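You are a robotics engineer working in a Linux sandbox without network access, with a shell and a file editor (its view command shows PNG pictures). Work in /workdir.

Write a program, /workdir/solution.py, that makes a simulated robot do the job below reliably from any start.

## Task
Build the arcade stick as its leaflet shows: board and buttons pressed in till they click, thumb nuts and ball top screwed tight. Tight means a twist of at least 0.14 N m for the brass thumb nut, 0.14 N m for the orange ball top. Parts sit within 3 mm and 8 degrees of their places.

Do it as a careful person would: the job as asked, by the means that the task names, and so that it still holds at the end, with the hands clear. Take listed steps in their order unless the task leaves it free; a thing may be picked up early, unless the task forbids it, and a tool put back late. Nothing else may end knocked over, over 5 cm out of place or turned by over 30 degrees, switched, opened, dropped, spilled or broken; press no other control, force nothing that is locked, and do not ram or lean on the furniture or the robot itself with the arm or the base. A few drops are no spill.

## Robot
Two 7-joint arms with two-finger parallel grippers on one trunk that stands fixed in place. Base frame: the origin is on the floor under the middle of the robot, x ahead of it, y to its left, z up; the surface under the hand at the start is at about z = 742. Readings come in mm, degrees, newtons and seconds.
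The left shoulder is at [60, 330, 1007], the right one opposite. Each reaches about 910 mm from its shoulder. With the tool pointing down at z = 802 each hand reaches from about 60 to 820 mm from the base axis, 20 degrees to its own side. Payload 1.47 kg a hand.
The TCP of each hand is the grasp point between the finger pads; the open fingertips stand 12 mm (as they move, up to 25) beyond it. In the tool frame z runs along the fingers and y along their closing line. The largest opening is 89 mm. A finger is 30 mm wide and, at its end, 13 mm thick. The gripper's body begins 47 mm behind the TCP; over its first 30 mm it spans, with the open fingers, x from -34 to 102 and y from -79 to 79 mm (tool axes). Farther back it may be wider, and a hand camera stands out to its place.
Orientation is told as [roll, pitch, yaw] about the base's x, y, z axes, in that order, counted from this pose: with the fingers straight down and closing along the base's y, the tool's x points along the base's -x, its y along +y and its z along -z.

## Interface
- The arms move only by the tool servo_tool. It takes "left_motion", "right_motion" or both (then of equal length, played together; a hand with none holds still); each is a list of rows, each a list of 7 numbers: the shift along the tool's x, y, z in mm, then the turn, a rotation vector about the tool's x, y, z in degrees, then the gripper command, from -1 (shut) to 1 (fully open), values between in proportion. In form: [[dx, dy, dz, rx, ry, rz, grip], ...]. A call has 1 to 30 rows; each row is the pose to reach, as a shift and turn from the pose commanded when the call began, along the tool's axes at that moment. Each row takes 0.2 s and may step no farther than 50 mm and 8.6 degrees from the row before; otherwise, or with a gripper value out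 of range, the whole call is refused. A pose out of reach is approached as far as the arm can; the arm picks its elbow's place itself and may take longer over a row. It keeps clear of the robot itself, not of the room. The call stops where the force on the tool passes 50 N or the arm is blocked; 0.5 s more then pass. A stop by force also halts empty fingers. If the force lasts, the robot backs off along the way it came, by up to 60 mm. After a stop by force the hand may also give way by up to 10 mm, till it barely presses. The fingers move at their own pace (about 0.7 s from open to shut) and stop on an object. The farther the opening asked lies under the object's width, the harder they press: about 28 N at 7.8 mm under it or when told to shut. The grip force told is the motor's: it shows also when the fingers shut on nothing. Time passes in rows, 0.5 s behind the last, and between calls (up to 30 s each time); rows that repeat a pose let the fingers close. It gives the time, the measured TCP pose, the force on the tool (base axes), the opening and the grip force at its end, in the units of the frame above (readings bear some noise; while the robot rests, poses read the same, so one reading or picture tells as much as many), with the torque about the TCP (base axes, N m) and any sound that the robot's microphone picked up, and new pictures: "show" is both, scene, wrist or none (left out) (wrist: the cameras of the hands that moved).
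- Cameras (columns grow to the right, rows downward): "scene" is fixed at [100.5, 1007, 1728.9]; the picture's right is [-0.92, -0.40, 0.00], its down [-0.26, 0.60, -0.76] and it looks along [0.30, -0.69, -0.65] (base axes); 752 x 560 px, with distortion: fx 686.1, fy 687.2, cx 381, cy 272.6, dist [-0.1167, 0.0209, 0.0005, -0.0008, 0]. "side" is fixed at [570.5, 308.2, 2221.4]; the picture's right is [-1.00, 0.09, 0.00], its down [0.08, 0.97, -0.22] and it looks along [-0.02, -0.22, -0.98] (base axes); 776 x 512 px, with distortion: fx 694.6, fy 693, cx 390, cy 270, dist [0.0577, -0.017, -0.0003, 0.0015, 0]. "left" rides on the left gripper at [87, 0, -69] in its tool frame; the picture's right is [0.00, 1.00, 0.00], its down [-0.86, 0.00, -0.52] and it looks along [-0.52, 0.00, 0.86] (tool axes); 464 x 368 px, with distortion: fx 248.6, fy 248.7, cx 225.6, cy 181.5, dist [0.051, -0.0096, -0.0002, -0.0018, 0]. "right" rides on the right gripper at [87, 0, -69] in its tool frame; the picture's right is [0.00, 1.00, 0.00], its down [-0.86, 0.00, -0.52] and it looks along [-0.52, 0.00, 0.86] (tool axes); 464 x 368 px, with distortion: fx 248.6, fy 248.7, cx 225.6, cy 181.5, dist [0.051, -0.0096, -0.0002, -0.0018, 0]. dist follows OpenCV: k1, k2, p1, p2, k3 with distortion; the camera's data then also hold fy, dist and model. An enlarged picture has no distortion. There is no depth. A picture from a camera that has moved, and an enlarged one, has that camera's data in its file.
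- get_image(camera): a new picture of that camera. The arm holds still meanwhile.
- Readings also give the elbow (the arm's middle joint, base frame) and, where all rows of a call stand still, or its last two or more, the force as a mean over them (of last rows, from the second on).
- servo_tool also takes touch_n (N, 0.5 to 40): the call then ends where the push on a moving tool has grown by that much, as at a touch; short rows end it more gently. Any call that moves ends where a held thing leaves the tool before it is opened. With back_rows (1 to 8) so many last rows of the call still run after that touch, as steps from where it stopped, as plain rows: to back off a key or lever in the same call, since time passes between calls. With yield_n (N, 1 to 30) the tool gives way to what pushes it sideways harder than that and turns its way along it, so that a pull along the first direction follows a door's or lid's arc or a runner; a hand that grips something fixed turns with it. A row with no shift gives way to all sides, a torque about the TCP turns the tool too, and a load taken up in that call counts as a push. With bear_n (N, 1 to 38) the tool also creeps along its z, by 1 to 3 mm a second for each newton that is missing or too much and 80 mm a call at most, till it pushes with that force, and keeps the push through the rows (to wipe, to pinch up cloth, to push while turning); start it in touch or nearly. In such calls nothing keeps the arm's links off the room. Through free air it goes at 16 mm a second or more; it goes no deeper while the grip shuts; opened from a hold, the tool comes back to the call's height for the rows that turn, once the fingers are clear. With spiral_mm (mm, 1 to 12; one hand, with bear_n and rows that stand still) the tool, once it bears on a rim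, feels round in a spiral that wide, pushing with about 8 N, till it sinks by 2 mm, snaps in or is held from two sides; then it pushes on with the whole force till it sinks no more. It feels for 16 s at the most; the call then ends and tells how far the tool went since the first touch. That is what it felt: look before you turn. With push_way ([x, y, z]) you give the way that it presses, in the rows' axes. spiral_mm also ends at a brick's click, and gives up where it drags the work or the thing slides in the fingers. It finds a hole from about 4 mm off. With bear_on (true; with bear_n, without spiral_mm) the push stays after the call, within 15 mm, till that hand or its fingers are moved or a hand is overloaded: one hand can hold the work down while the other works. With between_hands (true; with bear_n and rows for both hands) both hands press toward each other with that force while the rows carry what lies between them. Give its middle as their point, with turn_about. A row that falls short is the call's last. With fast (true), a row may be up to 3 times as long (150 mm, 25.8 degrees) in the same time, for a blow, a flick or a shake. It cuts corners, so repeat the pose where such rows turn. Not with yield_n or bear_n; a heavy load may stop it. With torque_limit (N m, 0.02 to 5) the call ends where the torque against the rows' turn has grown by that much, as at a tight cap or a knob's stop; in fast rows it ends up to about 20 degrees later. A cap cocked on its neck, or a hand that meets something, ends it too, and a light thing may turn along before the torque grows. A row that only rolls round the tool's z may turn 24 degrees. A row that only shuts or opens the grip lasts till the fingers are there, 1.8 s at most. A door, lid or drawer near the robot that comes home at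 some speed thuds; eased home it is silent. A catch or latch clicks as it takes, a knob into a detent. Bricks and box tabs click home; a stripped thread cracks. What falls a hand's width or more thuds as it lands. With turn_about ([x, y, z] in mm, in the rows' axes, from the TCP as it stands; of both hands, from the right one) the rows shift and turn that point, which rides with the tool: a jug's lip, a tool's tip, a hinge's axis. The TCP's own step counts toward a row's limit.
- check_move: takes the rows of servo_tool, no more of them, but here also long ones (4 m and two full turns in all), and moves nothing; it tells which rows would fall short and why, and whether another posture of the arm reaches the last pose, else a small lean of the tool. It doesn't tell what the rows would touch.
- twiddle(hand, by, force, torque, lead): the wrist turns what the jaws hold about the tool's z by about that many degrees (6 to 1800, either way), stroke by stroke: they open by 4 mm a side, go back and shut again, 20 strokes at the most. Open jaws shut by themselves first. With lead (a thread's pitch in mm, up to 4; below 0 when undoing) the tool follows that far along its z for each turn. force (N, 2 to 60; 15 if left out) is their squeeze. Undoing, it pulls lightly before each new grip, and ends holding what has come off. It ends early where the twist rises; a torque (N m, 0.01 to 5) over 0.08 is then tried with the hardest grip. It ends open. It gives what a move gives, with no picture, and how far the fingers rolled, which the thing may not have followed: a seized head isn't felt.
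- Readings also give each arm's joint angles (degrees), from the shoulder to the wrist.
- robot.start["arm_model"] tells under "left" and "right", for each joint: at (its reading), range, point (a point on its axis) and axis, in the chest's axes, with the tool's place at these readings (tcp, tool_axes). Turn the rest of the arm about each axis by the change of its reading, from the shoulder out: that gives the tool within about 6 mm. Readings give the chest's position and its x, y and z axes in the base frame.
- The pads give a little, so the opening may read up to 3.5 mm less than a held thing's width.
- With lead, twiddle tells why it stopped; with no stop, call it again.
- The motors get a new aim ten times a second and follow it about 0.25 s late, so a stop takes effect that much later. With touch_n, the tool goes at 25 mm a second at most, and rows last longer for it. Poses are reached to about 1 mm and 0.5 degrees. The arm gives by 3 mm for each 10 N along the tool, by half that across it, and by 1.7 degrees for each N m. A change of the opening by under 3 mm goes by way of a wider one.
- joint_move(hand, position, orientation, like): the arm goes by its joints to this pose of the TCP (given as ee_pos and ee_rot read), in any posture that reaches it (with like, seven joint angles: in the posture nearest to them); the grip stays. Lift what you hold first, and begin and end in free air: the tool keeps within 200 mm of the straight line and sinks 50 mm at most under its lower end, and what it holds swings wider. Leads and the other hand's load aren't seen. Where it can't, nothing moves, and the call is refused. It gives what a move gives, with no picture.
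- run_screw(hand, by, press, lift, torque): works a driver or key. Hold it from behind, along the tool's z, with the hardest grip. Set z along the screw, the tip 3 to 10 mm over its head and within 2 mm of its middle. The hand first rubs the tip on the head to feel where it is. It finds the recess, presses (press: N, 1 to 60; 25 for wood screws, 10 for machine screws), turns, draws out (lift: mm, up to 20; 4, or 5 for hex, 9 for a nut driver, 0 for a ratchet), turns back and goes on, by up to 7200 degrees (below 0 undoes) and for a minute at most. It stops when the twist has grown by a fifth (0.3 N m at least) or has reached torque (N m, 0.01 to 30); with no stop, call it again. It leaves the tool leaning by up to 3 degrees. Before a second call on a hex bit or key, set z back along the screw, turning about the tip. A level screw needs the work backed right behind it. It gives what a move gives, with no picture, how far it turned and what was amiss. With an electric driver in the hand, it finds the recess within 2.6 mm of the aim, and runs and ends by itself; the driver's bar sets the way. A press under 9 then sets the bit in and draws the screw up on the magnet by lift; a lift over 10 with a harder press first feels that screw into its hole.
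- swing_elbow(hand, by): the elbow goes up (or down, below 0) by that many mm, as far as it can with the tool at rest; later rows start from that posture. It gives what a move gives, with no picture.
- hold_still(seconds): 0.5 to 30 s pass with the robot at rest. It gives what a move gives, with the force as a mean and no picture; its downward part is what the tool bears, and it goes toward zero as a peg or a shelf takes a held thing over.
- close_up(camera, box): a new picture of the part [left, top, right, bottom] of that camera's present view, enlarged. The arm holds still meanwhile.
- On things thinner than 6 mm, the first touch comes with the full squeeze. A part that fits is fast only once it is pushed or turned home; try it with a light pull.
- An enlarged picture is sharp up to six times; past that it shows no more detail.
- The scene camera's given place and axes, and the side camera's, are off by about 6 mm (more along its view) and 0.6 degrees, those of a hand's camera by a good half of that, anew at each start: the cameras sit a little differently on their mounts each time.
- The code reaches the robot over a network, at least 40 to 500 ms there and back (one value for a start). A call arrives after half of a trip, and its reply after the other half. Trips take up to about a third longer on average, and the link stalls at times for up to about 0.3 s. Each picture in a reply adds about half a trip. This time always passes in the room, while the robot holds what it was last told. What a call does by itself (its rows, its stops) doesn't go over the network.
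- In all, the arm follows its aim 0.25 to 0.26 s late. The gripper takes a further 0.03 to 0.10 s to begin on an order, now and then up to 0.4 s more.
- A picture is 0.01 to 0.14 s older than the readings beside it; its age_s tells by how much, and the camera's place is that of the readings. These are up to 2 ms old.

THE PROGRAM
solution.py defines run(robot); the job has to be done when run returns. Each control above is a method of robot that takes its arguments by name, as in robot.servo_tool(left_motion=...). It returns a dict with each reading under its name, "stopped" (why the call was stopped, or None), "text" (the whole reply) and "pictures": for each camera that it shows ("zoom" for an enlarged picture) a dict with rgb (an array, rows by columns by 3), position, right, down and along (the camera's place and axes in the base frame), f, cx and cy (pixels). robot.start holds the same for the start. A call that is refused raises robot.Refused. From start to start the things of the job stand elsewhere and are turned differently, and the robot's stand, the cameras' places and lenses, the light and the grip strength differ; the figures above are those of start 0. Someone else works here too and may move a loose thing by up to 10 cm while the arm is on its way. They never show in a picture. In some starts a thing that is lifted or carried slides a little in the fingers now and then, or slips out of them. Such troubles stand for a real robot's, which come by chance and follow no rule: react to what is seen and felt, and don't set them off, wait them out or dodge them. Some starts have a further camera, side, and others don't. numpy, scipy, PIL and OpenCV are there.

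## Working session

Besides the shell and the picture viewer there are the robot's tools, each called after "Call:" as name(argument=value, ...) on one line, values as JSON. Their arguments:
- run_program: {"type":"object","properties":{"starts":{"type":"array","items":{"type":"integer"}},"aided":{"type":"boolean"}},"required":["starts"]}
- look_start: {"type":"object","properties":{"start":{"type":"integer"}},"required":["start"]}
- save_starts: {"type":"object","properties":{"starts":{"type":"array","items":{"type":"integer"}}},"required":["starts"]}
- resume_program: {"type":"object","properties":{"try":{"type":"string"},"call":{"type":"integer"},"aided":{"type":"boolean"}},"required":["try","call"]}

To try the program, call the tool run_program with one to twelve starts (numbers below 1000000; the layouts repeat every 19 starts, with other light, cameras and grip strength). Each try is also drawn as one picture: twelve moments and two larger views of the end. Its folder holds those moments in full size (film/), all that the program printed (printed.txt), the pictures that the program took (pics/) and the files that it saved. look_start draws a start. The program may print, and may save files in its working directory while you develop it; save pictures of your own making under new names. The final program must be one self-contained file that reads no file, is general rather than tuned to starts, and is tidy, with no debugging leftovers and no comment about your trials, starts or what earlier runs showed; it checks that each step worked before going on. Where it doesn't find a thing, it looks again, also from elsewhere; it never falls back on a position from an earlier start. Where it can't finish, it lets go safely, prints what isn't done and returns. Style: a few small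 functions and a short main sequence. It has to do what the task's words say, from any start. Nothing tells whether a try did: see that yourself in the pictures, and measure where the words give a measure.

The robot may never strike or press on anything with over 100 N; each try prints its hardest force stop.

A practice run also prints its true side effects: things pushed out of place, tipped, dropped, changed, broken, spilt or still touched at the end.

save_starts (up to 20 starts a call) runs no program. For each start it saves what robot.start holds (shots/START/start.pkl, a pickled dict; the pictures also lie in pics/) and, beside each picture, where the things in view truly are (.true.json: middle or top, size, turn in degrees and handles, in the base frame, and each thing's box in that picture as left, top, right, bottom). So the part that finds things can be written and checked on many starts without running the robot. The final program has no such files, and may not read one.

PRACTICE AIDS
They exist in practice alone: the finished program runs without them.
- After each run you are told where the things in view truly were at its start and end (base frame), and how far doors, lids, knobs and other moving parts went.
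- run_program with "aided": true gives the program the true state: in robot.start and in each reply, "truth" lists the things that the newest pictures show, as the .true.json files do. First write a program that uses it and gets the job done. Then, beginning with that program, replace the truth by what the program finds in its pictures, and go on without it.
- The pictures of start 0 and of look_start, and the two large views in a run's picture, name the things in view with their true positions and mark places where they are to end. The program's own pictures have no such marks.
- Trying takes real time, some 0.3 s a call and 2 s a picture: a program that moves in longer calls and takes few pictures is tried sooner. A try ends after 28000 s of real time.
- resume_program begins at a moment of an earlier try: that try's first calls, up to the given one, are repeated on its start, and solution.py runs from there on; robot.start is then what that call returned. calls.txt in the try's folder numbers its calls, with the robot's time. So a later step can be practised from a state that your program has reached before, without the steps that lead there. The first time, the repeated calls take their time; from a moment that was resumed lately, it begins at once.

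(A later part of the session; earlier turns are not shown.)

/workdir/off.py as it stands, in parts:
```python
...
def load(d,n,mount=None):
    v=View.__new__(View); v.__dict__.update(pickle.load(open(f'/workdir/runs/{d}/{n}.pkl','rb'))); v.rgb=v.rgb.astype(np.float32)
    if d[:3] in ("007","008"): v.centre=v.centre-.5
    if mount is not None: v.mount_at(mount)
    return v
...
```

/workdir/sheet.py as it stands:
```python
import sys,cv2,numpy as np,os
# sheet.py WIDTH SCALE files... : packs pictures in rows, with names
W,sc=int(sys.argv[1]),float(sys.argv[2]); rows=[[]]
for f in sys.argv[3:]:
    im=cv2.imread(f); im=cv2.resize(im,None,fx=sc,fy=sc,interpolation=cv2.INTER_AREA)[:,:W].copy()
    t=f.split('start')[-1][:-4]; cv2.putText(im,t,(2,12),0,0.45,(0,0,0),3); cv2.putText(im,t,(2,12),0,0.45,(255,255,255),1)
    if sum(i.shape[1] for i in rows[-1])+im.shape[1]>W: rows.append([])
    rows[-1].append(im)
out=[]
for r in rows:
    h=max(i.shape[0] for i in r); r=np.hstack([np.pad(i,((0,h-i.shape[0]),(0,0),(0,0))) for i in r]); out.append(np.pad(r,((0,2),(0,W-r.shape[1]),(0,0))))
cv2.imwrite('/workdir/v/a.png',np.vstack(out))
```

View /workdir/v/a.png

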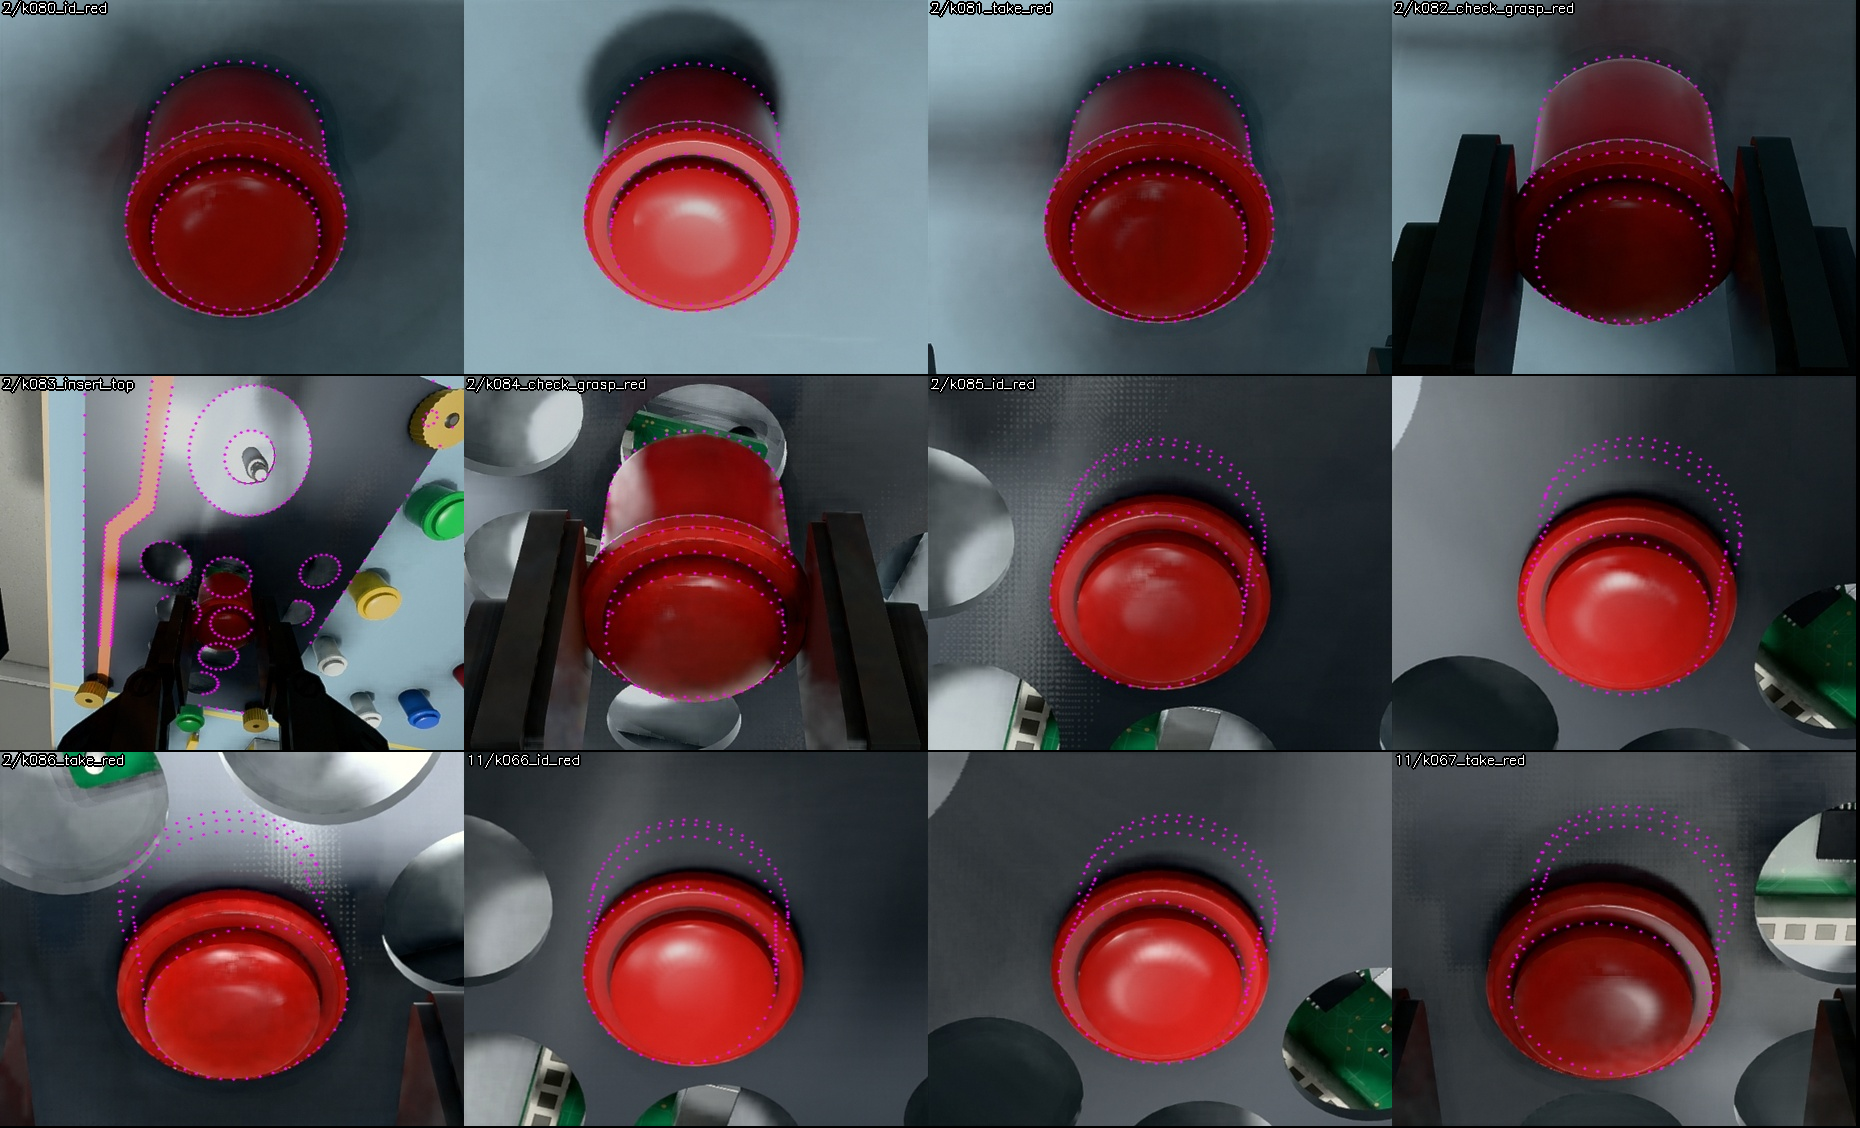

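```bash
cd /workdir && grep -h "stopped: it turns" runs/017_start2/log.txt | head -1 | sed 's/.*fingers rolled//'; grep -E "twiddle|id_thumb|bear" runs/017_start11/log.txt | head -18 | cut -c1-250; echo; awk '/^STEP 2/,0' runs/017_start13/log.txt | grep -v "scan<\|settle\| found" | head -70 | cut -c1-250
```

```text
: 1220.0 | strokes: 9 | stopped: it turns too hard, or the strokes slip, at about 0.34 N m
    t283 [923] r bear<insert<mount<mount [316.7, -203.4, 796.1] [0.8, 0.1, -91.5] F[-0.5, 0.8, 7.6] o55.8 j[-18, -22, 51, 165, 32, 33, -85] the right tool went since the first touch: [-3.4, -0.3, 0.1]
    t338 [1020] r bear<insert<mount<mount [317.3, -203.5, 797.3] [0.0, 0.0, -92.0] F[0.3, -0.7, -0.1] o56.1 j[-17, -21, 50, 164, 30, 34, -83] the right tool went since the first touch: [-3.5, -0.2, -10.8] | stopped in row 6 (right hand): it sank and 
  k027_id_thumb q 0.43 [590.61, 273.87, 742.0] yaw -0.0 tilt 0.0 moved [0.61, -0.13, -0.0]
  k032_id_thumb q 0.56 [390.05, -167.74, 799.98] yaw -91.8 tilt 0.0 moved [-0.61, -0.52, 0.98]
    t561 [1365] l bear<screw<screw<fasten [390.5, -168.8, 829.2] [-0.1, -0.3, 113.6] F[-0.7, 0.8, 1.7] o21.1 j[43, 34, 17, 94, -12, 54, -2] 
    t620 [1489] l twiddle<<genexpr><screw<screw<fast [390.3, -168.1, 827.4] [0.9, -0.3, -56.9] F[-0.2, -0.6, 0.4] o32.6 j[20, 44, 48, 93, -38, 60, -158] fingers rolled: 1070.0 | strokes: 7
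  k033_id_thumb q 0.64 [390.48, -167.66, 797.77] yaw -91.8 tilt 0.0 moved [0.43, 0.08, 0.99]
    t674 [2171] l bear<screw<screw<fasten [390.7, -168.0, 827.3] [-0.1, 0.1, 113.9] F[-0.7, 2.5, 2.7] o21.8 j[40, 35, 20, 95, -14, 53, -1] 
    t734 [2329] l twiddle<<genexpr><screw<screw<fast [390.2, -168.2, 826.0] [0.8, -0.8, -56.8] F[-0.1, 0.1, -0.6] o33.7 j[19, 44, 48, 94, -38, 59, -157] fingers rolled: 1070.0 | strokes: 7
  k034_id_thumb q 0.65 [390.71, -166.99, 794.35] yaw -0.0 tilt 0.0 moved [0.23, 0.67, -0.65]
    t793 [2439] l bear<screw<screw<fasten [390.7, -167.6, 823.9] [0.1, 0.1, 114.0] F[-2.0, 1.5, 3.9] o22.1 j[40, 35, 20, 95, -14, 53, -1] 
    t867 [2597] l twiddle<<genexpr><screw<screw<fast [390.7, -167.1, 824.0] [-0.1, -0.3, -171.6] F[-0.2, -0.4, 0.8] o33.5 j[52, 34, 6, 95, -4, 52, 67] fingers rolled: 441.0 | strokes: 10 | stopped: the twist at the wrist rose to the torque asked for
    t935 [2724] l twiddle<<genexpr><screw<screw<fast [391.0, -167.2, 824.1] [-0.2, 0.0, 157.5] F[0.6, -0.4, -0.8] o32.3 j[47, 34, 11, 95, -8, 52, 39] fingers rolled: 729.0 | strokes: 8
  k035_id_thumb q 0.60 [390.34, -167.03, 794.81] yaw -0.0 tilt 0.0 moved [-0.38, -0.04, -0.19]
    t976 [2793] l bear<screw<screw<fasten [390.6, -167.2, 824.4] [0.3, 0.1, 113.6] F[-0.8, 2.0, 4.9] o22.0 j[41, 35, 19, 95, -13, 52, -2] 
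    t989 [2819] l twiddle<<genexpr><screw<screw<fast [390.6, -167.6, 824.2] [0.1, 0.1, 92.9] F[0.8, 0.4, 1.1] o34.0 j[38, 36, 22, 95, -16, 53, -21] fingers rolled: 17.0 | strokes: 2 | stopped: the twist at the wrist rose to the torque asked for
    t1003 [2849] l twiddle<<genexpr><screw<screw<fast [390.7, -167.4, 824.1] [0.1, 0.0, 121.8] F[-0.9, 0.1, -0.2] o32.5 j[42, 34, 17, 95, -12, 52, 6] fingers rolled: 31.0 | strokes: 2 | stopped: the twist at the wrist rose to the torque asked for
  k036_id_thumb q 0.49 [390.48, -167.29, 794.91] yaw -0.0 tilt 0.0 moved [0.14, -0.26, -0.09]

STEP 2 top panel (0, 0, 50.0) t792 [2550]
   options inspect [(12, 'r', -90, 0), (13, 'r', -105, 0), (14, 'r', -120, 0), (15, 'r', -135, 0)]
    t796 [2560] r travel<go_to_best<best [333.3, 27.7, 989.0] [-0.3, -0.4, -90.1] F[-0.1, 0.1, -0.2] o88.8 j[-9, -8, 59, 118, 8, 67, -43] 
   options inspect [(10, 'r', -150, 0), (12, 'r', -165, 0), (14, 'r', 180, 0), (16, 'r', 165, 0)]
    t802 [2572] r travel<go_to_best<best [414.7, -19.2, 986.5] [0.2, 0.2, -149.9] F[-0.4, -0.2, 0.7] o88.8 j[-17, -1, 58, 114, 1, 66, 11] 
  k025_id_case q 0.58 [331.94, -61.98, 742.0] yaw 89.6 tilt 0.0 moved [-0.62, -0.03, -0.0]
   options inspect [(19, 'r', 165, 0), (19, 'r', 150, 0), (20, 'r', 180, 0), (21, 'r', 135, 0)]
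    t810 [2586] r travel<go_to_best<best [392.8, 196.2, 976.8] [-0.3, -0.3, 165.0] F[0.5, 1.2, -0.4] o88.8 j[28, 38, 46, 72, -26, 80, 87] 
   options inspect [(23, 'l', 90, 0), (24, 'l', 105, 0), (25, 'l', -135, 0), (25, 'l', -120, 0)]
    t817 [2598] r park<use<go_to_best [352.3, -517.8, 1006.9] [0.1, 0.1, -103.2] F[-0.1, 0.3, 0.8] o88.8 j[-16, -26, -15, 135, -7, 71, -103] 
    t822 [2604] l travel<go_to_best<best [304.7, 135.7, 981.9] [0.1, -0.1, 89.9] F[0.3, 0.2, 0.7] o88.8 j[37, -32, 1, 144, 1, 68, -52] 
  k026_id_top q 0.88 [308.6, 224.81, 762.0] yaw -97.1 tilt 0.0 moved [0.6, 0.81, 0.0]
   options take [(48, 'r', -41, 45, True), (54, 'l', 83, 45, True), (106, 'l', 83, 45, True), (616, 'r', -132, 45, True)]
    t828 [2613] l park<use<go_to_best [349.8, 523.9, 1005.9] [-0.2, -0.1, 103.1] F[0.3, 0.5, 0.2] o88.8 j[17, -35, -41, 134, -23, 75, -90] 
    t830 [2616] l park<use<go_to_best [350.1, 523.5, 1007.0] [-0.2, -0.1, 103.1] F[0.4, 0.0, -0.5] o88.8 j[17, -35, -41, 134, -23, 75, -89] 
    t832 [2619] l park<use<go_to_best<best<take [350.3, 519.3, 1006.9] [-0.1, 0.0, 103.0] F[0.8, -0.1, 0.7] o88.8 j[-24, -26, -8, 135, -4, 71, -107] 
    t839 [2629] r travel<go_to_best<best [303.8, 211.5, 889.9] [-0.5, 44.7, -40.9] F[-0.1, -0.5, 0.2] o88.8 j[35, 30, 20, 100, 43, 57, -112] 
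    t841 [2632] r travel<go_to_best<best [305.8, 213.2, 831.6] [0.4, 45.1, -40.6] F[0.4, 0.8, -0.5] o88.8 j[35, 36, 21, 101, 44, 51, -118] 
    t844 [2635] r work_fingers<take<mount<mount [306.0, 213.1, 831.8] [0.4, 45.0, -40.6] F[0.0, 0.5, -0.7] o25.6 j[35, 36, 21, 101, 44, 51, -118] 
  k027_take_top q 0.92 [309.08, 224.59, 762.0] yaw -97.1 tilt 0.0 moved [0.48, -0.23, -0.0]
    t857 [2656] r lower<close_on<take [306.4, 212.4, 784.9] [0.3, 44.8, -40.6] F[-0.2, 0.3, -0.7] o25.6 j[35, 42, 21, 100, 44, 48, -121] 
    t859 [2659] r work_fingers<close_on<take<mount [306.9, 213.3, 786.2] [-0.3, 44.8, -41.1] F[-0.5, -1.1, 4.0] o14.8 j[35, 42, 21, 100, 44, 48, -120] 
    t862 [2664] r close_on<take<mount [306.5, 213.0, 815.5] [-0.4, 44.7, -41.1] F[0.4, -0.1, -0.1] o14.8 j[34, 38, 21, 101, 43, 50, -118] 
  k028_check_grasp_top q 0.87 [309.84, 224.0, 791.28] yaw -97.9 tilt 0.1 moved [1.16, -0.24, 0.0]
      free 3 q 0.89 [310.0, 224.12, 791.36] yaw -97.8 tilt 0.4 moved [1.32, -0.12, 0.08]
      free 8 q 0.86 [310.01, 224.13, 791.35] yaw -97.8 tilt 0.4 moved [1.33, -0.11, 0.08]
   options insert [(7, 'r', -123, 45)]
    t869 [2679] r travel<go_to_best<best [320.0, -39.8, 891.0] [-0.5, 45.0, -123.7] F[-0.3, -0.1, -1.6] o14.6 j[29, -22, 28, 159, 122, 10, -116] 
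    t871 [2683] r travel<go_to_best<best [321.4, -41.4, 881.6] [-0.6, 45.0, -123.8] F[0.7, 0.0, -1.0] o0.0 j[25, -20, 31, 159, 126, 11, -120] stopped in row 2 (right hand): the held thing left the tool; the commanded pose is now the measured one
SETBACK the right hand didn't get there: stopped in row 2 (right hand): the held thing left the tool; the commanded pose is now the measured one
    t876 [2689] r park<use<scan [347.7, -517.9, 1008.8] [0.2, 0.1, -103.2] F[0.1, 0.0, -0.5] o0.0 j[-15, -27, -15, 135, -7, 72, -103] 
    t946 [2807] l park<use<scan [349.7, 518.6, 1008.2] [0.1, 0.0, 103.3] F[-0.7, 1.7, 0.0] o0.0 j[17, -35, -40, 134, -22, 76, -89] 
   options inspect [(20, 'r', -60, 0), (23, 'r', -45, 0), (24, 'r', -90, 0), (34, 'r', -60, 20)]
    t1047 [3010] r travel<go_to_best<best [487.1, -412.9, 986.0] [-0.3, -0.5, -75.1] F[-0.1, 0.2, -0.4] o89.0 j[38, -11, -46, 122, -9, 66, -109] 
    t1049 [3014] r travel<go_to_best<best [499.0, -410.0, 989.4] [0.3, -0.1, -60.2] F[-0.2, -0.3, -0.1] o89.0 j[40, -8, -48, 119, -7, 66, -125] 
   options inspect [(49, 'r', 30, 20), (56, 'r', 15, 20), (71, 'r', 0, 20), (107, 'r', 15, 0)]
    check right right hand would fall short: row 4, 5 (row 4: joint 2, 7 at its end (1 is at the shoulder); short by 5.0 mm and 16.0 degrees; another posture of the arm reaches the last pose)
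    check right right hand would fall short: row 3, 4 (row 3: joint 2, 7 at its end (1 is at the shoulder); short by 17.0 mm and 76.0 degrees; another posture of the arm reaches the last pose)
    check right right hand would fall short: row 3, 4 (row 3: joint 2, 7 at its end (1 is at the shoulder); short by 13.0 mm and 64.0 degrees; another posture of the arm reaches the last pose)
    check right right hand would fall short: row 3, 4 (row 3: joint 7 at its end (1 is at the shoulder); short by 10.0 mm and 75.0 degrees; another posture of the arm reaches the last pose)
    check right right hand would fall short: row 4, 5 (row 4: joint 2, 7 at its end (1 is at the shoulder); short by 10.0 mm and 34.0 degrees; another posture of the arm reaches the last pose)
    check right right hand would fall short: row 4, 5 (row 4: joint 7 at its end (1 is at the shoulder); short by 1.0 mm and 6.0 degrees; another posture of the arm reaches the last pose)
    check right right hand would fall short: row 4, 5 (row 4: joint 7 at its end (1 is at the shoulder); short by 15.0 mm and 76.0 degrees; another posture of the arm reaches the last pose)
    check right right hand would fall short: row 4, 5 (row 4: joint 7 at its end (1 is at the shoulder); short by 12.0 mm and 59.0 degrees; another posture of the arm reaches the last pose)
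    check right right hand would fall short: row 4, 5 (row 4: joint 7 at its end (1 is at the shoulder); short by 4.0 mm and 24.0 degrees; another posture of the arm reaches the last pose)
    t1066 [3055] r travel<go_to_best<best [588.2, -413.6, 987.2] [-0.3, 0.0, -120.0] F[0.0, -0.3, -1.2] o89.0 j[37, 18, -53, 98, 16, 71, -80] 
  k030_id_case q 0.15 [540.52, -492.04, 742.0] yaw 80.5 tilt 0.0 moved [0.52, -2.04, 0.0]
SETBACK the case isn't where it was expected
Traceback (most recent call last):
  File "solution.py", line 1141, in run
    try: _run(robot)
         ~~~~^^^^^^^
  File "solution.py", line 1064, in run
    job.attempt(job.mount, part, place)
    ~~~~~~~~~~~^^^^^^^^^^^^^^^^^^^^^^^^
  File "solution.py", line 1047, in attempt
    self.survey()
    ~~~~~~~~~~~^^
  File "solution.py", line 1155, in survey
    if n[0]>4: raise KeyError('enough')
               ^^^^^^^^^^^^^^^^^^^^^^^^
KeyError: 'enough'
```

```bash
cd /workdir && grep -E "k028|k055|k058|k040|k031| found thumb" runs/017_start0/log.txt | cut -c1-300; grep -E "k062|k068|k065| found thumb" runs/017_start2/log.txt | cut -c1-300; python3 sheet.py 1860 0.66 runs/017_start0/k0{28,55,58,40,31,41,42,43}*.jpg runs/017_start2/k0{62,65,68,23}*.jpg runs/017_start11/k0{43,52}*.jpg
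```

```text
 found thumb nut [([672, 324, 742], 0, 0.83), ([666, 254, 742], 0, 0.8), ([532, 308, 742], 0, 0.69), ([594, -104, 750], 0, 0.58), ([514, -362, 750], 0, 0.58), ([400, 278, 742], 0, 0.57), ([452, -480, 753], 90, 0.52)]
 found thumb nut [([672, 324, 742], 0, 0.82), ([666, 254, 742], 0, 0.79), ([532, 308, 742], 0, 0.71), ([400, 280, 742], 0, 0.59), ([452, -480, 753], 90, 0.58), ([596, -104, 750], 0, 0.58), ([514, -362, 750], 0, 0.54)]
  k028_id_thumb q 0.00 [670.68, 324.14, 742.0] yaw -0.0 tilt 0.0 moved [-1.32, 0.14, -0.0]
 found thumb nut [([666, 254, 742], 0, 0.79), ([672, 324, 742], 0, 0.76), ([532, 308, 742], 0, 0.72), ([400, 278, 742], 0, 0.63), ([594, -104, 750], 0, 0.58), ([452, -480, 753], 90, 0.55), ([510, -362, 750], 0, 0.54)]
  k031_id_thumb q 0.44 [665.29, 253.46, 742.0] yaw -0.0 tilt 0.0 moved [-0.71, -0.54, -0.0]
  k040_id_thumb q 0.57 [531.08, 303.37, 744.06] yaw 179.9 tilt 19.3 moved [-0.92, -4.63, 2.06]
  k055_id_thumb q 0.27 [590.92, -103.48, 751.94] yaw 63.0 tilt 69.7 moved [-3.08, 0.52, 1.94]
 found thumb nut [([670, 324, 742], 0, 0.82), ([594, -104, 750], 0, 0.6), ([452, -480, 753], 90, 0.57), ([514, -362, 750], 0, 0.56), ([373, 413, 753], 90, 0.56)]
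  k058_id_thumb q 0.39 [448.78, -481.02, 746.51] yaw -90.9 tilt 87.8 moved [-3.22, -1.02, -6.23]
 found thumb nut [([652, 310, 742], 0, 0.83), ([640, 164, 742], 0, 0.81), ([580, -120, 742], 0, 0.64), ([564, 410, 742], 0, 0.62), ([514, -336, 750], 0, 0.57), ([514, -174, 750], 0, 0.57), ([452, -480, 753], 90, 0.56)]
 found thumb nut [([640, 164, 742], 0, 0.81), ([446, -62, 795], 0, 0.71), ([580, -120, 742], 0, 0.66), ([564, 410, 742], 0, 0.61), ([514, -174, 750], 0, 0.57), ([452, -480, 753], 90, 0.57), ([514, -334, 750], 0, 0.56)]
 found thumb nut [([638, 164, 742], 0, 0.81), ([448, -62, 795], 0, 0.72), ([580, -120, 742], 0, 0.66), ([564, 408, 742], 0, 0.63), ([512, -176, 750], 0, 0.57), ([452, -480, 753], 90, 0.55), ([518, -338, 750], 0, 0.54)]
  k062_id_thumb q 0.00 [447.59, -60.98, 794.32] yaw -0.0 tilt 0.0 moved [-0.41, 1.02, -0.68]
 found thumb nut [([564, 408, 742], 0, 0.64), ([580, -118, 742], 0, 0.64), ([514, -174, 750], 0, 0.58), ([373, 413, 753], 90, 0.57), ([452, -480, 753], 90, 0.56), ([423, 415, 753], 90, 0.54)]
  k065_id_thumb q 0.49 [563.21, 408.85, 742.0] yaw 0.0 tilt 0.0 moved [-0.79, 0.85, 0.0]
  k068_id_thumb q 0.35 [521.06, -21.17, 742.0] yaw 0.0 tilt 0.0 moved [-0.3, -0.39, -0.0]
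```

View /workdir/v/a.png

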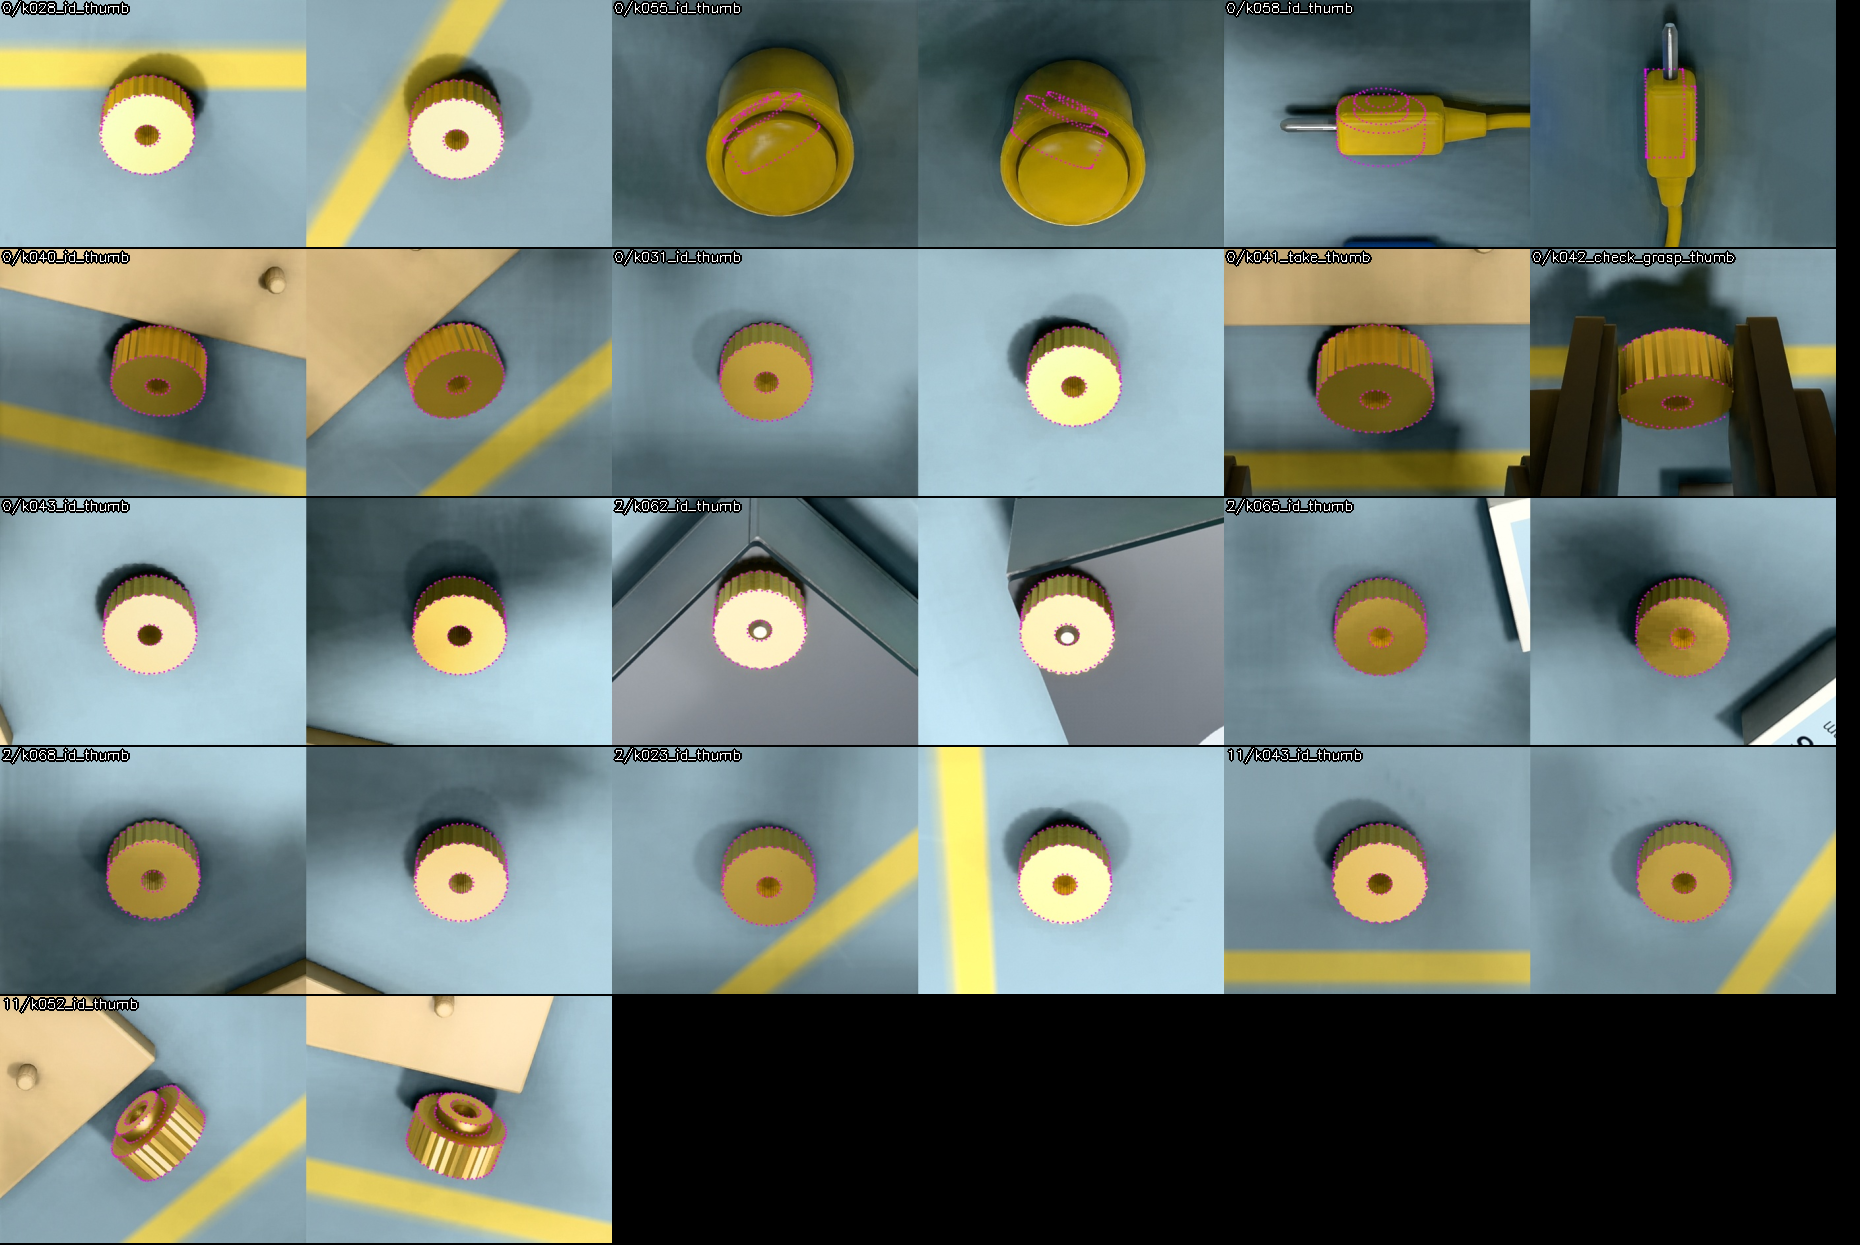

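```bash
cd /workdir && awk '/^STEP 3/,0' runs/017_start4/log.txt | head -16 | cut -c1-250; echo; awk '/^STEP 3/,0' runs/017_start9/log.txt | head -12 | cut -c1-250; echo; grep -A12 "^STEP 0" runs/017_start5/log.txt | grep -E "options|check" | cut -c1-200; echo;  awk '/^STEP 0/,/^STEP 1/' runs/017_start13/log.txt | grep -B9 "SETBACK" | cut -c1-250;  awk '/^STEP 1/,/^STEP 2/' runs/017_start13/log.txt | grep -B14 "SETBACK" | cut -c1-250; for s in 1 12; do grep -B5 SETBACK runs/017_start$s/log.txt | cut -c1-250; done
```

```text
STEP 3 thumb nut (-118, 68, 53.0) t402 [1101]
   options inspect [(48, 'l', 30, 20), (58, 'l', 15, 20), (61, 'l', -75, 20), (66, 'l', -60, 20)]
    t406 [1105] r park<use<go_to_best [349.2, -521.3, 1004.9] [0.2, 0.1, -103.3] F[0.6, -0.1, -0.4] o89.0 j[-33, -26, 0, 135, 0, 70, -110] 
    t410 [1109] l travel<go_to_best<best [702.4, 182.5, 888.5] [0.5, -20.0, 29.7] F[0.0, 0.5, 0.6] o88.6 j[47, 38, -38, 92, 11, 44, -139] 
    t411 [1111] l travel<go_to_best<best [700.7, 187.2, 862.2] [-0.3, -19.9, 30.0] F[0.5, 0.1, 0.0] o88.6 j[46, 39, -37, 94, 12, 39, -140] 
   options inspect [(44, 'l', -75, 20), (47, 'l', -60, 0), (47, 'l', -75, 0), (49, 'l', -60, 20)]
    check left_ left hand would fall short: row 3, 4, 5 (row 3: the arm is stretched; short by 41.0 mm and 87.0 degrees; another posture of the arm reaches the last pose)
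    check left_ left hand would fall short: row 3, 4, 5 (row 3: joint 7 at its end (1 is at the shoulder); short by 11.0 mm and 111.0 degrees; another posture of the arm reaches the last pose)
    check left_ left hand would fall short: row 3, 4, 5 (row 3: the arm is stretched; short by 24.0 mm and 68.0 degrees; another posture of the arm reaches the last pose)
    check left_ left hand would fall short: row 2, 3, 4, 5 (row 2: the arm is stretched; short by 2.0 mm and 4.0 degrees; another posture of the arm reaches the last pose)
    check left_ left hand would fall short: row 3, 4, 5 (row 3: joint 7 at its end (1 is at the shoulder); short by 9.0 mm and 101.0 degrees; another posture of the arm reaches the last pose)
    check left_ left hand would fall short: row 2, 3, 4, 5 (row 2: the arm is stretched; short by 2.0 mm and 6.0 degrees; another posture of the arm reaches the last pose)
SETBACK no hand can get there
    t416 [1126] l scan<scan<survey [391.8, 451.5, 986.0] [0.0, 0.0, 58.2] F[0.4, -0.5, 0.5] o0.0 j[38, -37, -48, 135, -28, 74, -117] 
    t419 [1131] l scan<scan<survey [386.6, 247.2, 988.9] [0.0, -0.2, 24.1] F[-0.5, -0.7, -0.5] o0.0 j[56, -34, -35, 138, -20, 72, -123] 
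    t421 [1136] l scan<scan<survey [390.3, 52.3, 986.1] [-0.1, 0.3, -2.1] F[0.4, -0.4, 0.9] o0.0 j[75, -9, -33, 122, -5, 66, -138] 

STEP 3 thumb nut (-118, 68, 53.0) t524 [1238]
   options inspect [(49, 'l', 30, 20), (60, 'l', 15, 20), (78, 'l', 45, 20), (165, 'l', 60, 20)]
    t528 [1242] r park<use<go_to_best [349.3, -518.9, 1005.1] [0.4, 0.0, -103.5] F[-0.8, -0.5, 0.3] o88.5 j[28, -43, -48, 134, -31, 79, -81] 
    t532 [1246] l travel<go_to_best<best [724.8, 176.1, 889.9] [-0.1, -19.7, 30.0] F[0.7, 0.5, -0.6] o89.0 j[20, 36, -4, 84, -16, 47, -124] 
    t533 [1248] l travel<go_to_best<best [726.2, 176.0, 857.8] [0.3, -20.1, 29.9] F[0.4, -0.6, 0.5] o89.0 j[20, 39, -4, 85, -17, 44, -122] 
Traceback (most recent call last):
  File "solution.py", line 1141, in run
    try: _run(robot)
         ~~~~^^^^^^^
  File "solution.py", line 1064, in run
    job.attempt(job.mount, part, place)
    ~~~~~~~~~~~^^^^^^^^^^^^^^^^^^^^^^^^

   options inspect [(9, 'r', 135, 0), (9, 'r', 120, 0), (10, 'r', 105, 0), (10, 'r', 150, 0)]
   options inspect [(9, 'r', -165, 0), (10, 'r', -150, 0), (11, 'r', -135, 0), (12, 'r', -120, 0)]
   options inspect [(12, 'r', -150, 0), (13, 'r', -135, 0), (13, 'r', -165, 0), (13, 'r', -120, 0)]
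   options inspect [(5, 'r', -90, 0), (6, 'r', -75, 0), (7, 'r', -60, 0), (9, 'r', -45, 0)]
   options take [(4, 'r', 174, 0, True), (5, 'r', -96, 0, True), (10, 'r', -6, 0, True), (18, 'r', 84, 0, True)]

   options inspect [(11, 'l', 90, 0), (11, 'l', 75, 0), (12, 'l', 105, 0), (12, 'l', 60, 0)]
    t218 [787] l travel<go_to_best<best [476.1, 3.2, 935.5] [0.0, 0.0, 89.8] F[-0.5, -0.6, 0.7] o88.7 j[55, 13, -18, 106, 5, 61, -55] 
   options inspect [(6, 'l', 30, 0), (8, 'l', 150, 0), (8, 'l', 15, 0), (10, 'l', 165, 0)]
    t222 [793] l travel<go_to_best<best [437.1, 29.1, 933.9] [-0.3, -0.2, 29.9] F[0.0, -0.1, 0.3] o88.7 j[51, 4, -12, 118, 1, 58, -112] 
  k006_id_lever q 0.66 [477.13, 50.41, 742.0] yaw 4.7 tilt 0.0 moved [-0.87, 0.41, 0.0]
   options take [(5, 'r', -175, 0, True), (6, 'l', -175, 0, True), (7, 'r', 5, 0, True), (7, 'l', 5, 0, True)]
    t236 [832] l park<use<go_to_best [349.5, 519.6, 1010.6] [0.0, -0.2, 103.2] F[-0.2, 1.0, -0.2] o88.7 j[17, -35, -40, 133, -23, 76, -89] 
    t242 [840] r travel<go_to_best<best [476.3, 52.3, 894.5] [0.0, 0.1, -175.5] F[-0.1, -0.1, -0.2] o88.8 j[82, 30, -48, 100, 25, 62, 22] 
    t244 [842] r travel<go_to_best<best [479.5, 47.8, 830.2] [0.0, 0.0, -175.0] F[0.1, 1.1, -0.3] o88.8 j[80, 36, -45, 103, 30, 54, 17] 
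SETBACK the right hand didn't get there: out of reach
  k017_take_board q 0.59 [517.06, 162.05, 762.0] yaw -90.0 tilt 0.0 moved [-0.18, 0.2, -0.0]
    t485 [1299] l settle<close_on<take [517.4, 161.8, 797.7] [-0.1, 0.3, 179.7] F[0.7, 0.4, 0.0] o76.1 j[12, 18, 9, 125, -5, 37, 23] 
    t486 [1301] l settle<close_on<take [517.2, 161.2, 797.8] [0.3, -0.2, -180.0] F[0.3, -0.2, 0.5] o76.1 j[11, 18, 9, 124, -4, 38, 23] 
    t488 [1303] l settle<close_on<take [516.4, 162.5, 797.8] [-0.2, 0.1, -179.9] F[-0.3, 0.5, 0.0] o76.1 j[12, 18, 9, 124, -5, 38, 24] 
    t489 [1304] l settle<close_on<take [516.9, 161.2, 796.5] [0.3, -0.1, -180.0] F[-1.1, -0.1, 0.8] o76.1 j[11, 18, 9, 124, -4, 38, 23] 
    t490 [1306] l settle<close_on<take [517.3, 162.2, 795.3] [-0.2, 0.1, 179.5] F[0.3, 0.1, -0.2] o76.1 j[12, 19, 9, 124, -5, 37, 23] 
    t492 [1309] l lower<close_on<take [517.7, 162.7, 780.5] [-0.2, 0.1, 179.5] F[0.4, -0.4, 0.9] o76.1 j[10, 21, 10, 124, -7, 35, 25] 
    t494 [1313] l work_fingers<close_on<take<mount [517.8, 162.6, 780.8] [-0.2, 0.1, 179.5] F[-0.7, -0.7, 0.1] o61.9 j[10, 21, 10, 124, -7, 35, 24] 
    t496 [1316] l close_on<take<mount [517.5, 163.0, 810.1] [-0.2, 0.1, 179.5] F[-0.7, 0.6, -0.2] o61.9 j[9, 17, 11, 124, -5, 39, 24] 
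  k018_check_grasp_board q 0.54 [516.7, 162.95, 791.3] yaw -89.4 tilt 0.0 moved [-0.06, 0.5, 0.0]
      free 3 q 0.73 [517.03, 163.11, 792.05] yaw -90.2 tilt 1.5 moved [0.27, 0.66, 0.75]
      free 8 q 0.72 [517.07, 163.21, 792.09] yaw -90.4 tilt 1.6 moved [0.31, 0.75, 0.79]
   options insert [(2, 'l', -1, 1)]
    check left_ left hand would fall short: row 4, 5, 6, 7, 8, 9, 10 (row 4: the arm would meet the robot's body; short by 2.0 mm and 7.0 degrees; another posture of the arm reaches the last pose)
SETBACK no hand can get there
    t468 [1162] l settle<close_on<take [560.4, 326.6, 783.6] [0.1, 0.2, 164.9] F[0.3, 0.0, -0.2] o35.6 j[112, -76, -94, 115, -79, 80, 31] 
    t469 [1164] l settle<close_on<take [559.3, 327.2, 783.5] [-0.3, -0.1, 164.9] F[0.8, 0.2, 0.3] o35.6 j[112, -76, -94, 115, -79, 80, 31] 
    t471 [1166] l lower<close_on<take [560.0, 326.8, 770.3] [-0.3, -0.1, 165.0] F[0.3, -0.1, 0.4] o35.6 j[113, -76, -96, 115, -80, 79, 31] 
    t472 [1167] l work_fingers<close_on<take<mount [560.0, 326.7, 770.3] [-0.3, -0.1, 165.0] F[-0.8, -0.7, 0.4] o0.1 j[113, -76, -96, 115, -80, 79, 31] 
    t474 [1169] l close_on<take<mount [558.8, 326.9, 799.8] [-0.3, -0.1, 164.9] F[-0.3, 0.8, -0.8] o0.1 j[112, -75, -92, 115, -78, 82, 31] 
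SETBACK the thumb nut has slipped out
  k014_check_grasp_board q 0.46 [514.43, 126.86, 792.0] yaw -90.2 tilt 0.0 moved [0.13, -0.04, 0.0]
      free 3 q 0.66 [514.74, 126.68, 792.62] yaw -90.1 tilt 0.7 moved [0.44, -0.22, 0.62]
      free 8 q 0.66 [514.57, 126.91, 792.45] yaw -90.5 tilt 0.9 moved [0.27, 0.01, 0.45]
   options insert [(2, 'l', -8, 1)]
    check left_ left hand would fall short: row 4, 5, 6, 7, 8, 9, 10 (row 4: joint 7 at its end (1 is at the shoulder); short by 6.0 mm and 16.0 degrees; another posture of the arm reaches the last pose)
SETBACK no hand can get there
--
   options take [(7, 'r', -165, 0, True), (9, 'l', -165, 0, True), (15, 'l', 15, 0, True), (40, 'r', 15, 0, True)]
    t438 [1208] r travel<go_to_best<best [459.9, -39.7, 891.4] [-0.1, 0.0, -165.1] F[-1.5, 0.2, 0.8] o88.7 j[14, 10, 23, 118, -5, 52, 25] 
    t440 [1210] r travel<go_to_best<best [460.4, -40.7, 804.9] [0.0, 0.0, -165.0] F[-0.2, -1.2, 0.0] o88.7 j[16, 20, 20, 122, -10, 40, 28] 
    t441 [1212] r work_fingers<take<mount<mount [460.3, -40.7, 804.9] [-0.1, 0.0, -165.0] F[-0.3, -0.6, 0.1] o76.0 j[16, 20, 20, 122, -10, 40, 28] 
  k017_take_board q 0.03 [459.66, -38.54, 742.0] yaw 106.8 tilt 0.0 moved [-0.59, 1.89, 0.0]
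SETBACK the board has moved
```

```bash
cd /workdir && python3 sheet.py 1860 1 runs/017_start{0,4,5,11,13,15}/k001_survey.png; python3 -c "
import pickle,numpy as np
np.set_printoptions(suppress=True,precision=3)
s=pickle.load(open('shots/0/start.pkl','rb'))
for k,v in s['arm_model']['right'].items(): print(k,np.array(v).tolist())"
```

```text
at [54.6, -10.42, -25.35, 116.91, -4.65, 72.59, -148.99]
range [[-175.0, 175.0], [-116.0, 118.0], [-175.0, 175.0], [-3.0, 181.0], [-175.0, 175.0], [-95.0, 178.0], [-175.0, 175.0]]
point [[60.0, -330.0, 0.0], [60.0, -330.0, 0.0], [29.3, -373.2, 288.2], [74.6, -348.2, 296.7], [377.8, -173.3, 267.9], [377.8, -173.3, 267.9], [442.9, -134.1, 170.9]]
axis [[0.0, 0.0, 1.0], [-0.8151, 0.5793, 0.0], [-0.1048, -0.1475, 0.9835], [-0.4927, 0.8668, 0.0775], [0.8178, 0.4916, -0.2993], [-0.5152, 0.8571, 0.0001], [-0.0001, 0.0, -1.0]]
slides [False, False, False, False, False, False, False]
tcp [442.9, -134.1, 21.1]
tool_axes [[-1.0, 0.0, 0.0001], [0.0, 1.0, 0.0], [-0.0001, 0.0, -1.0]]
```

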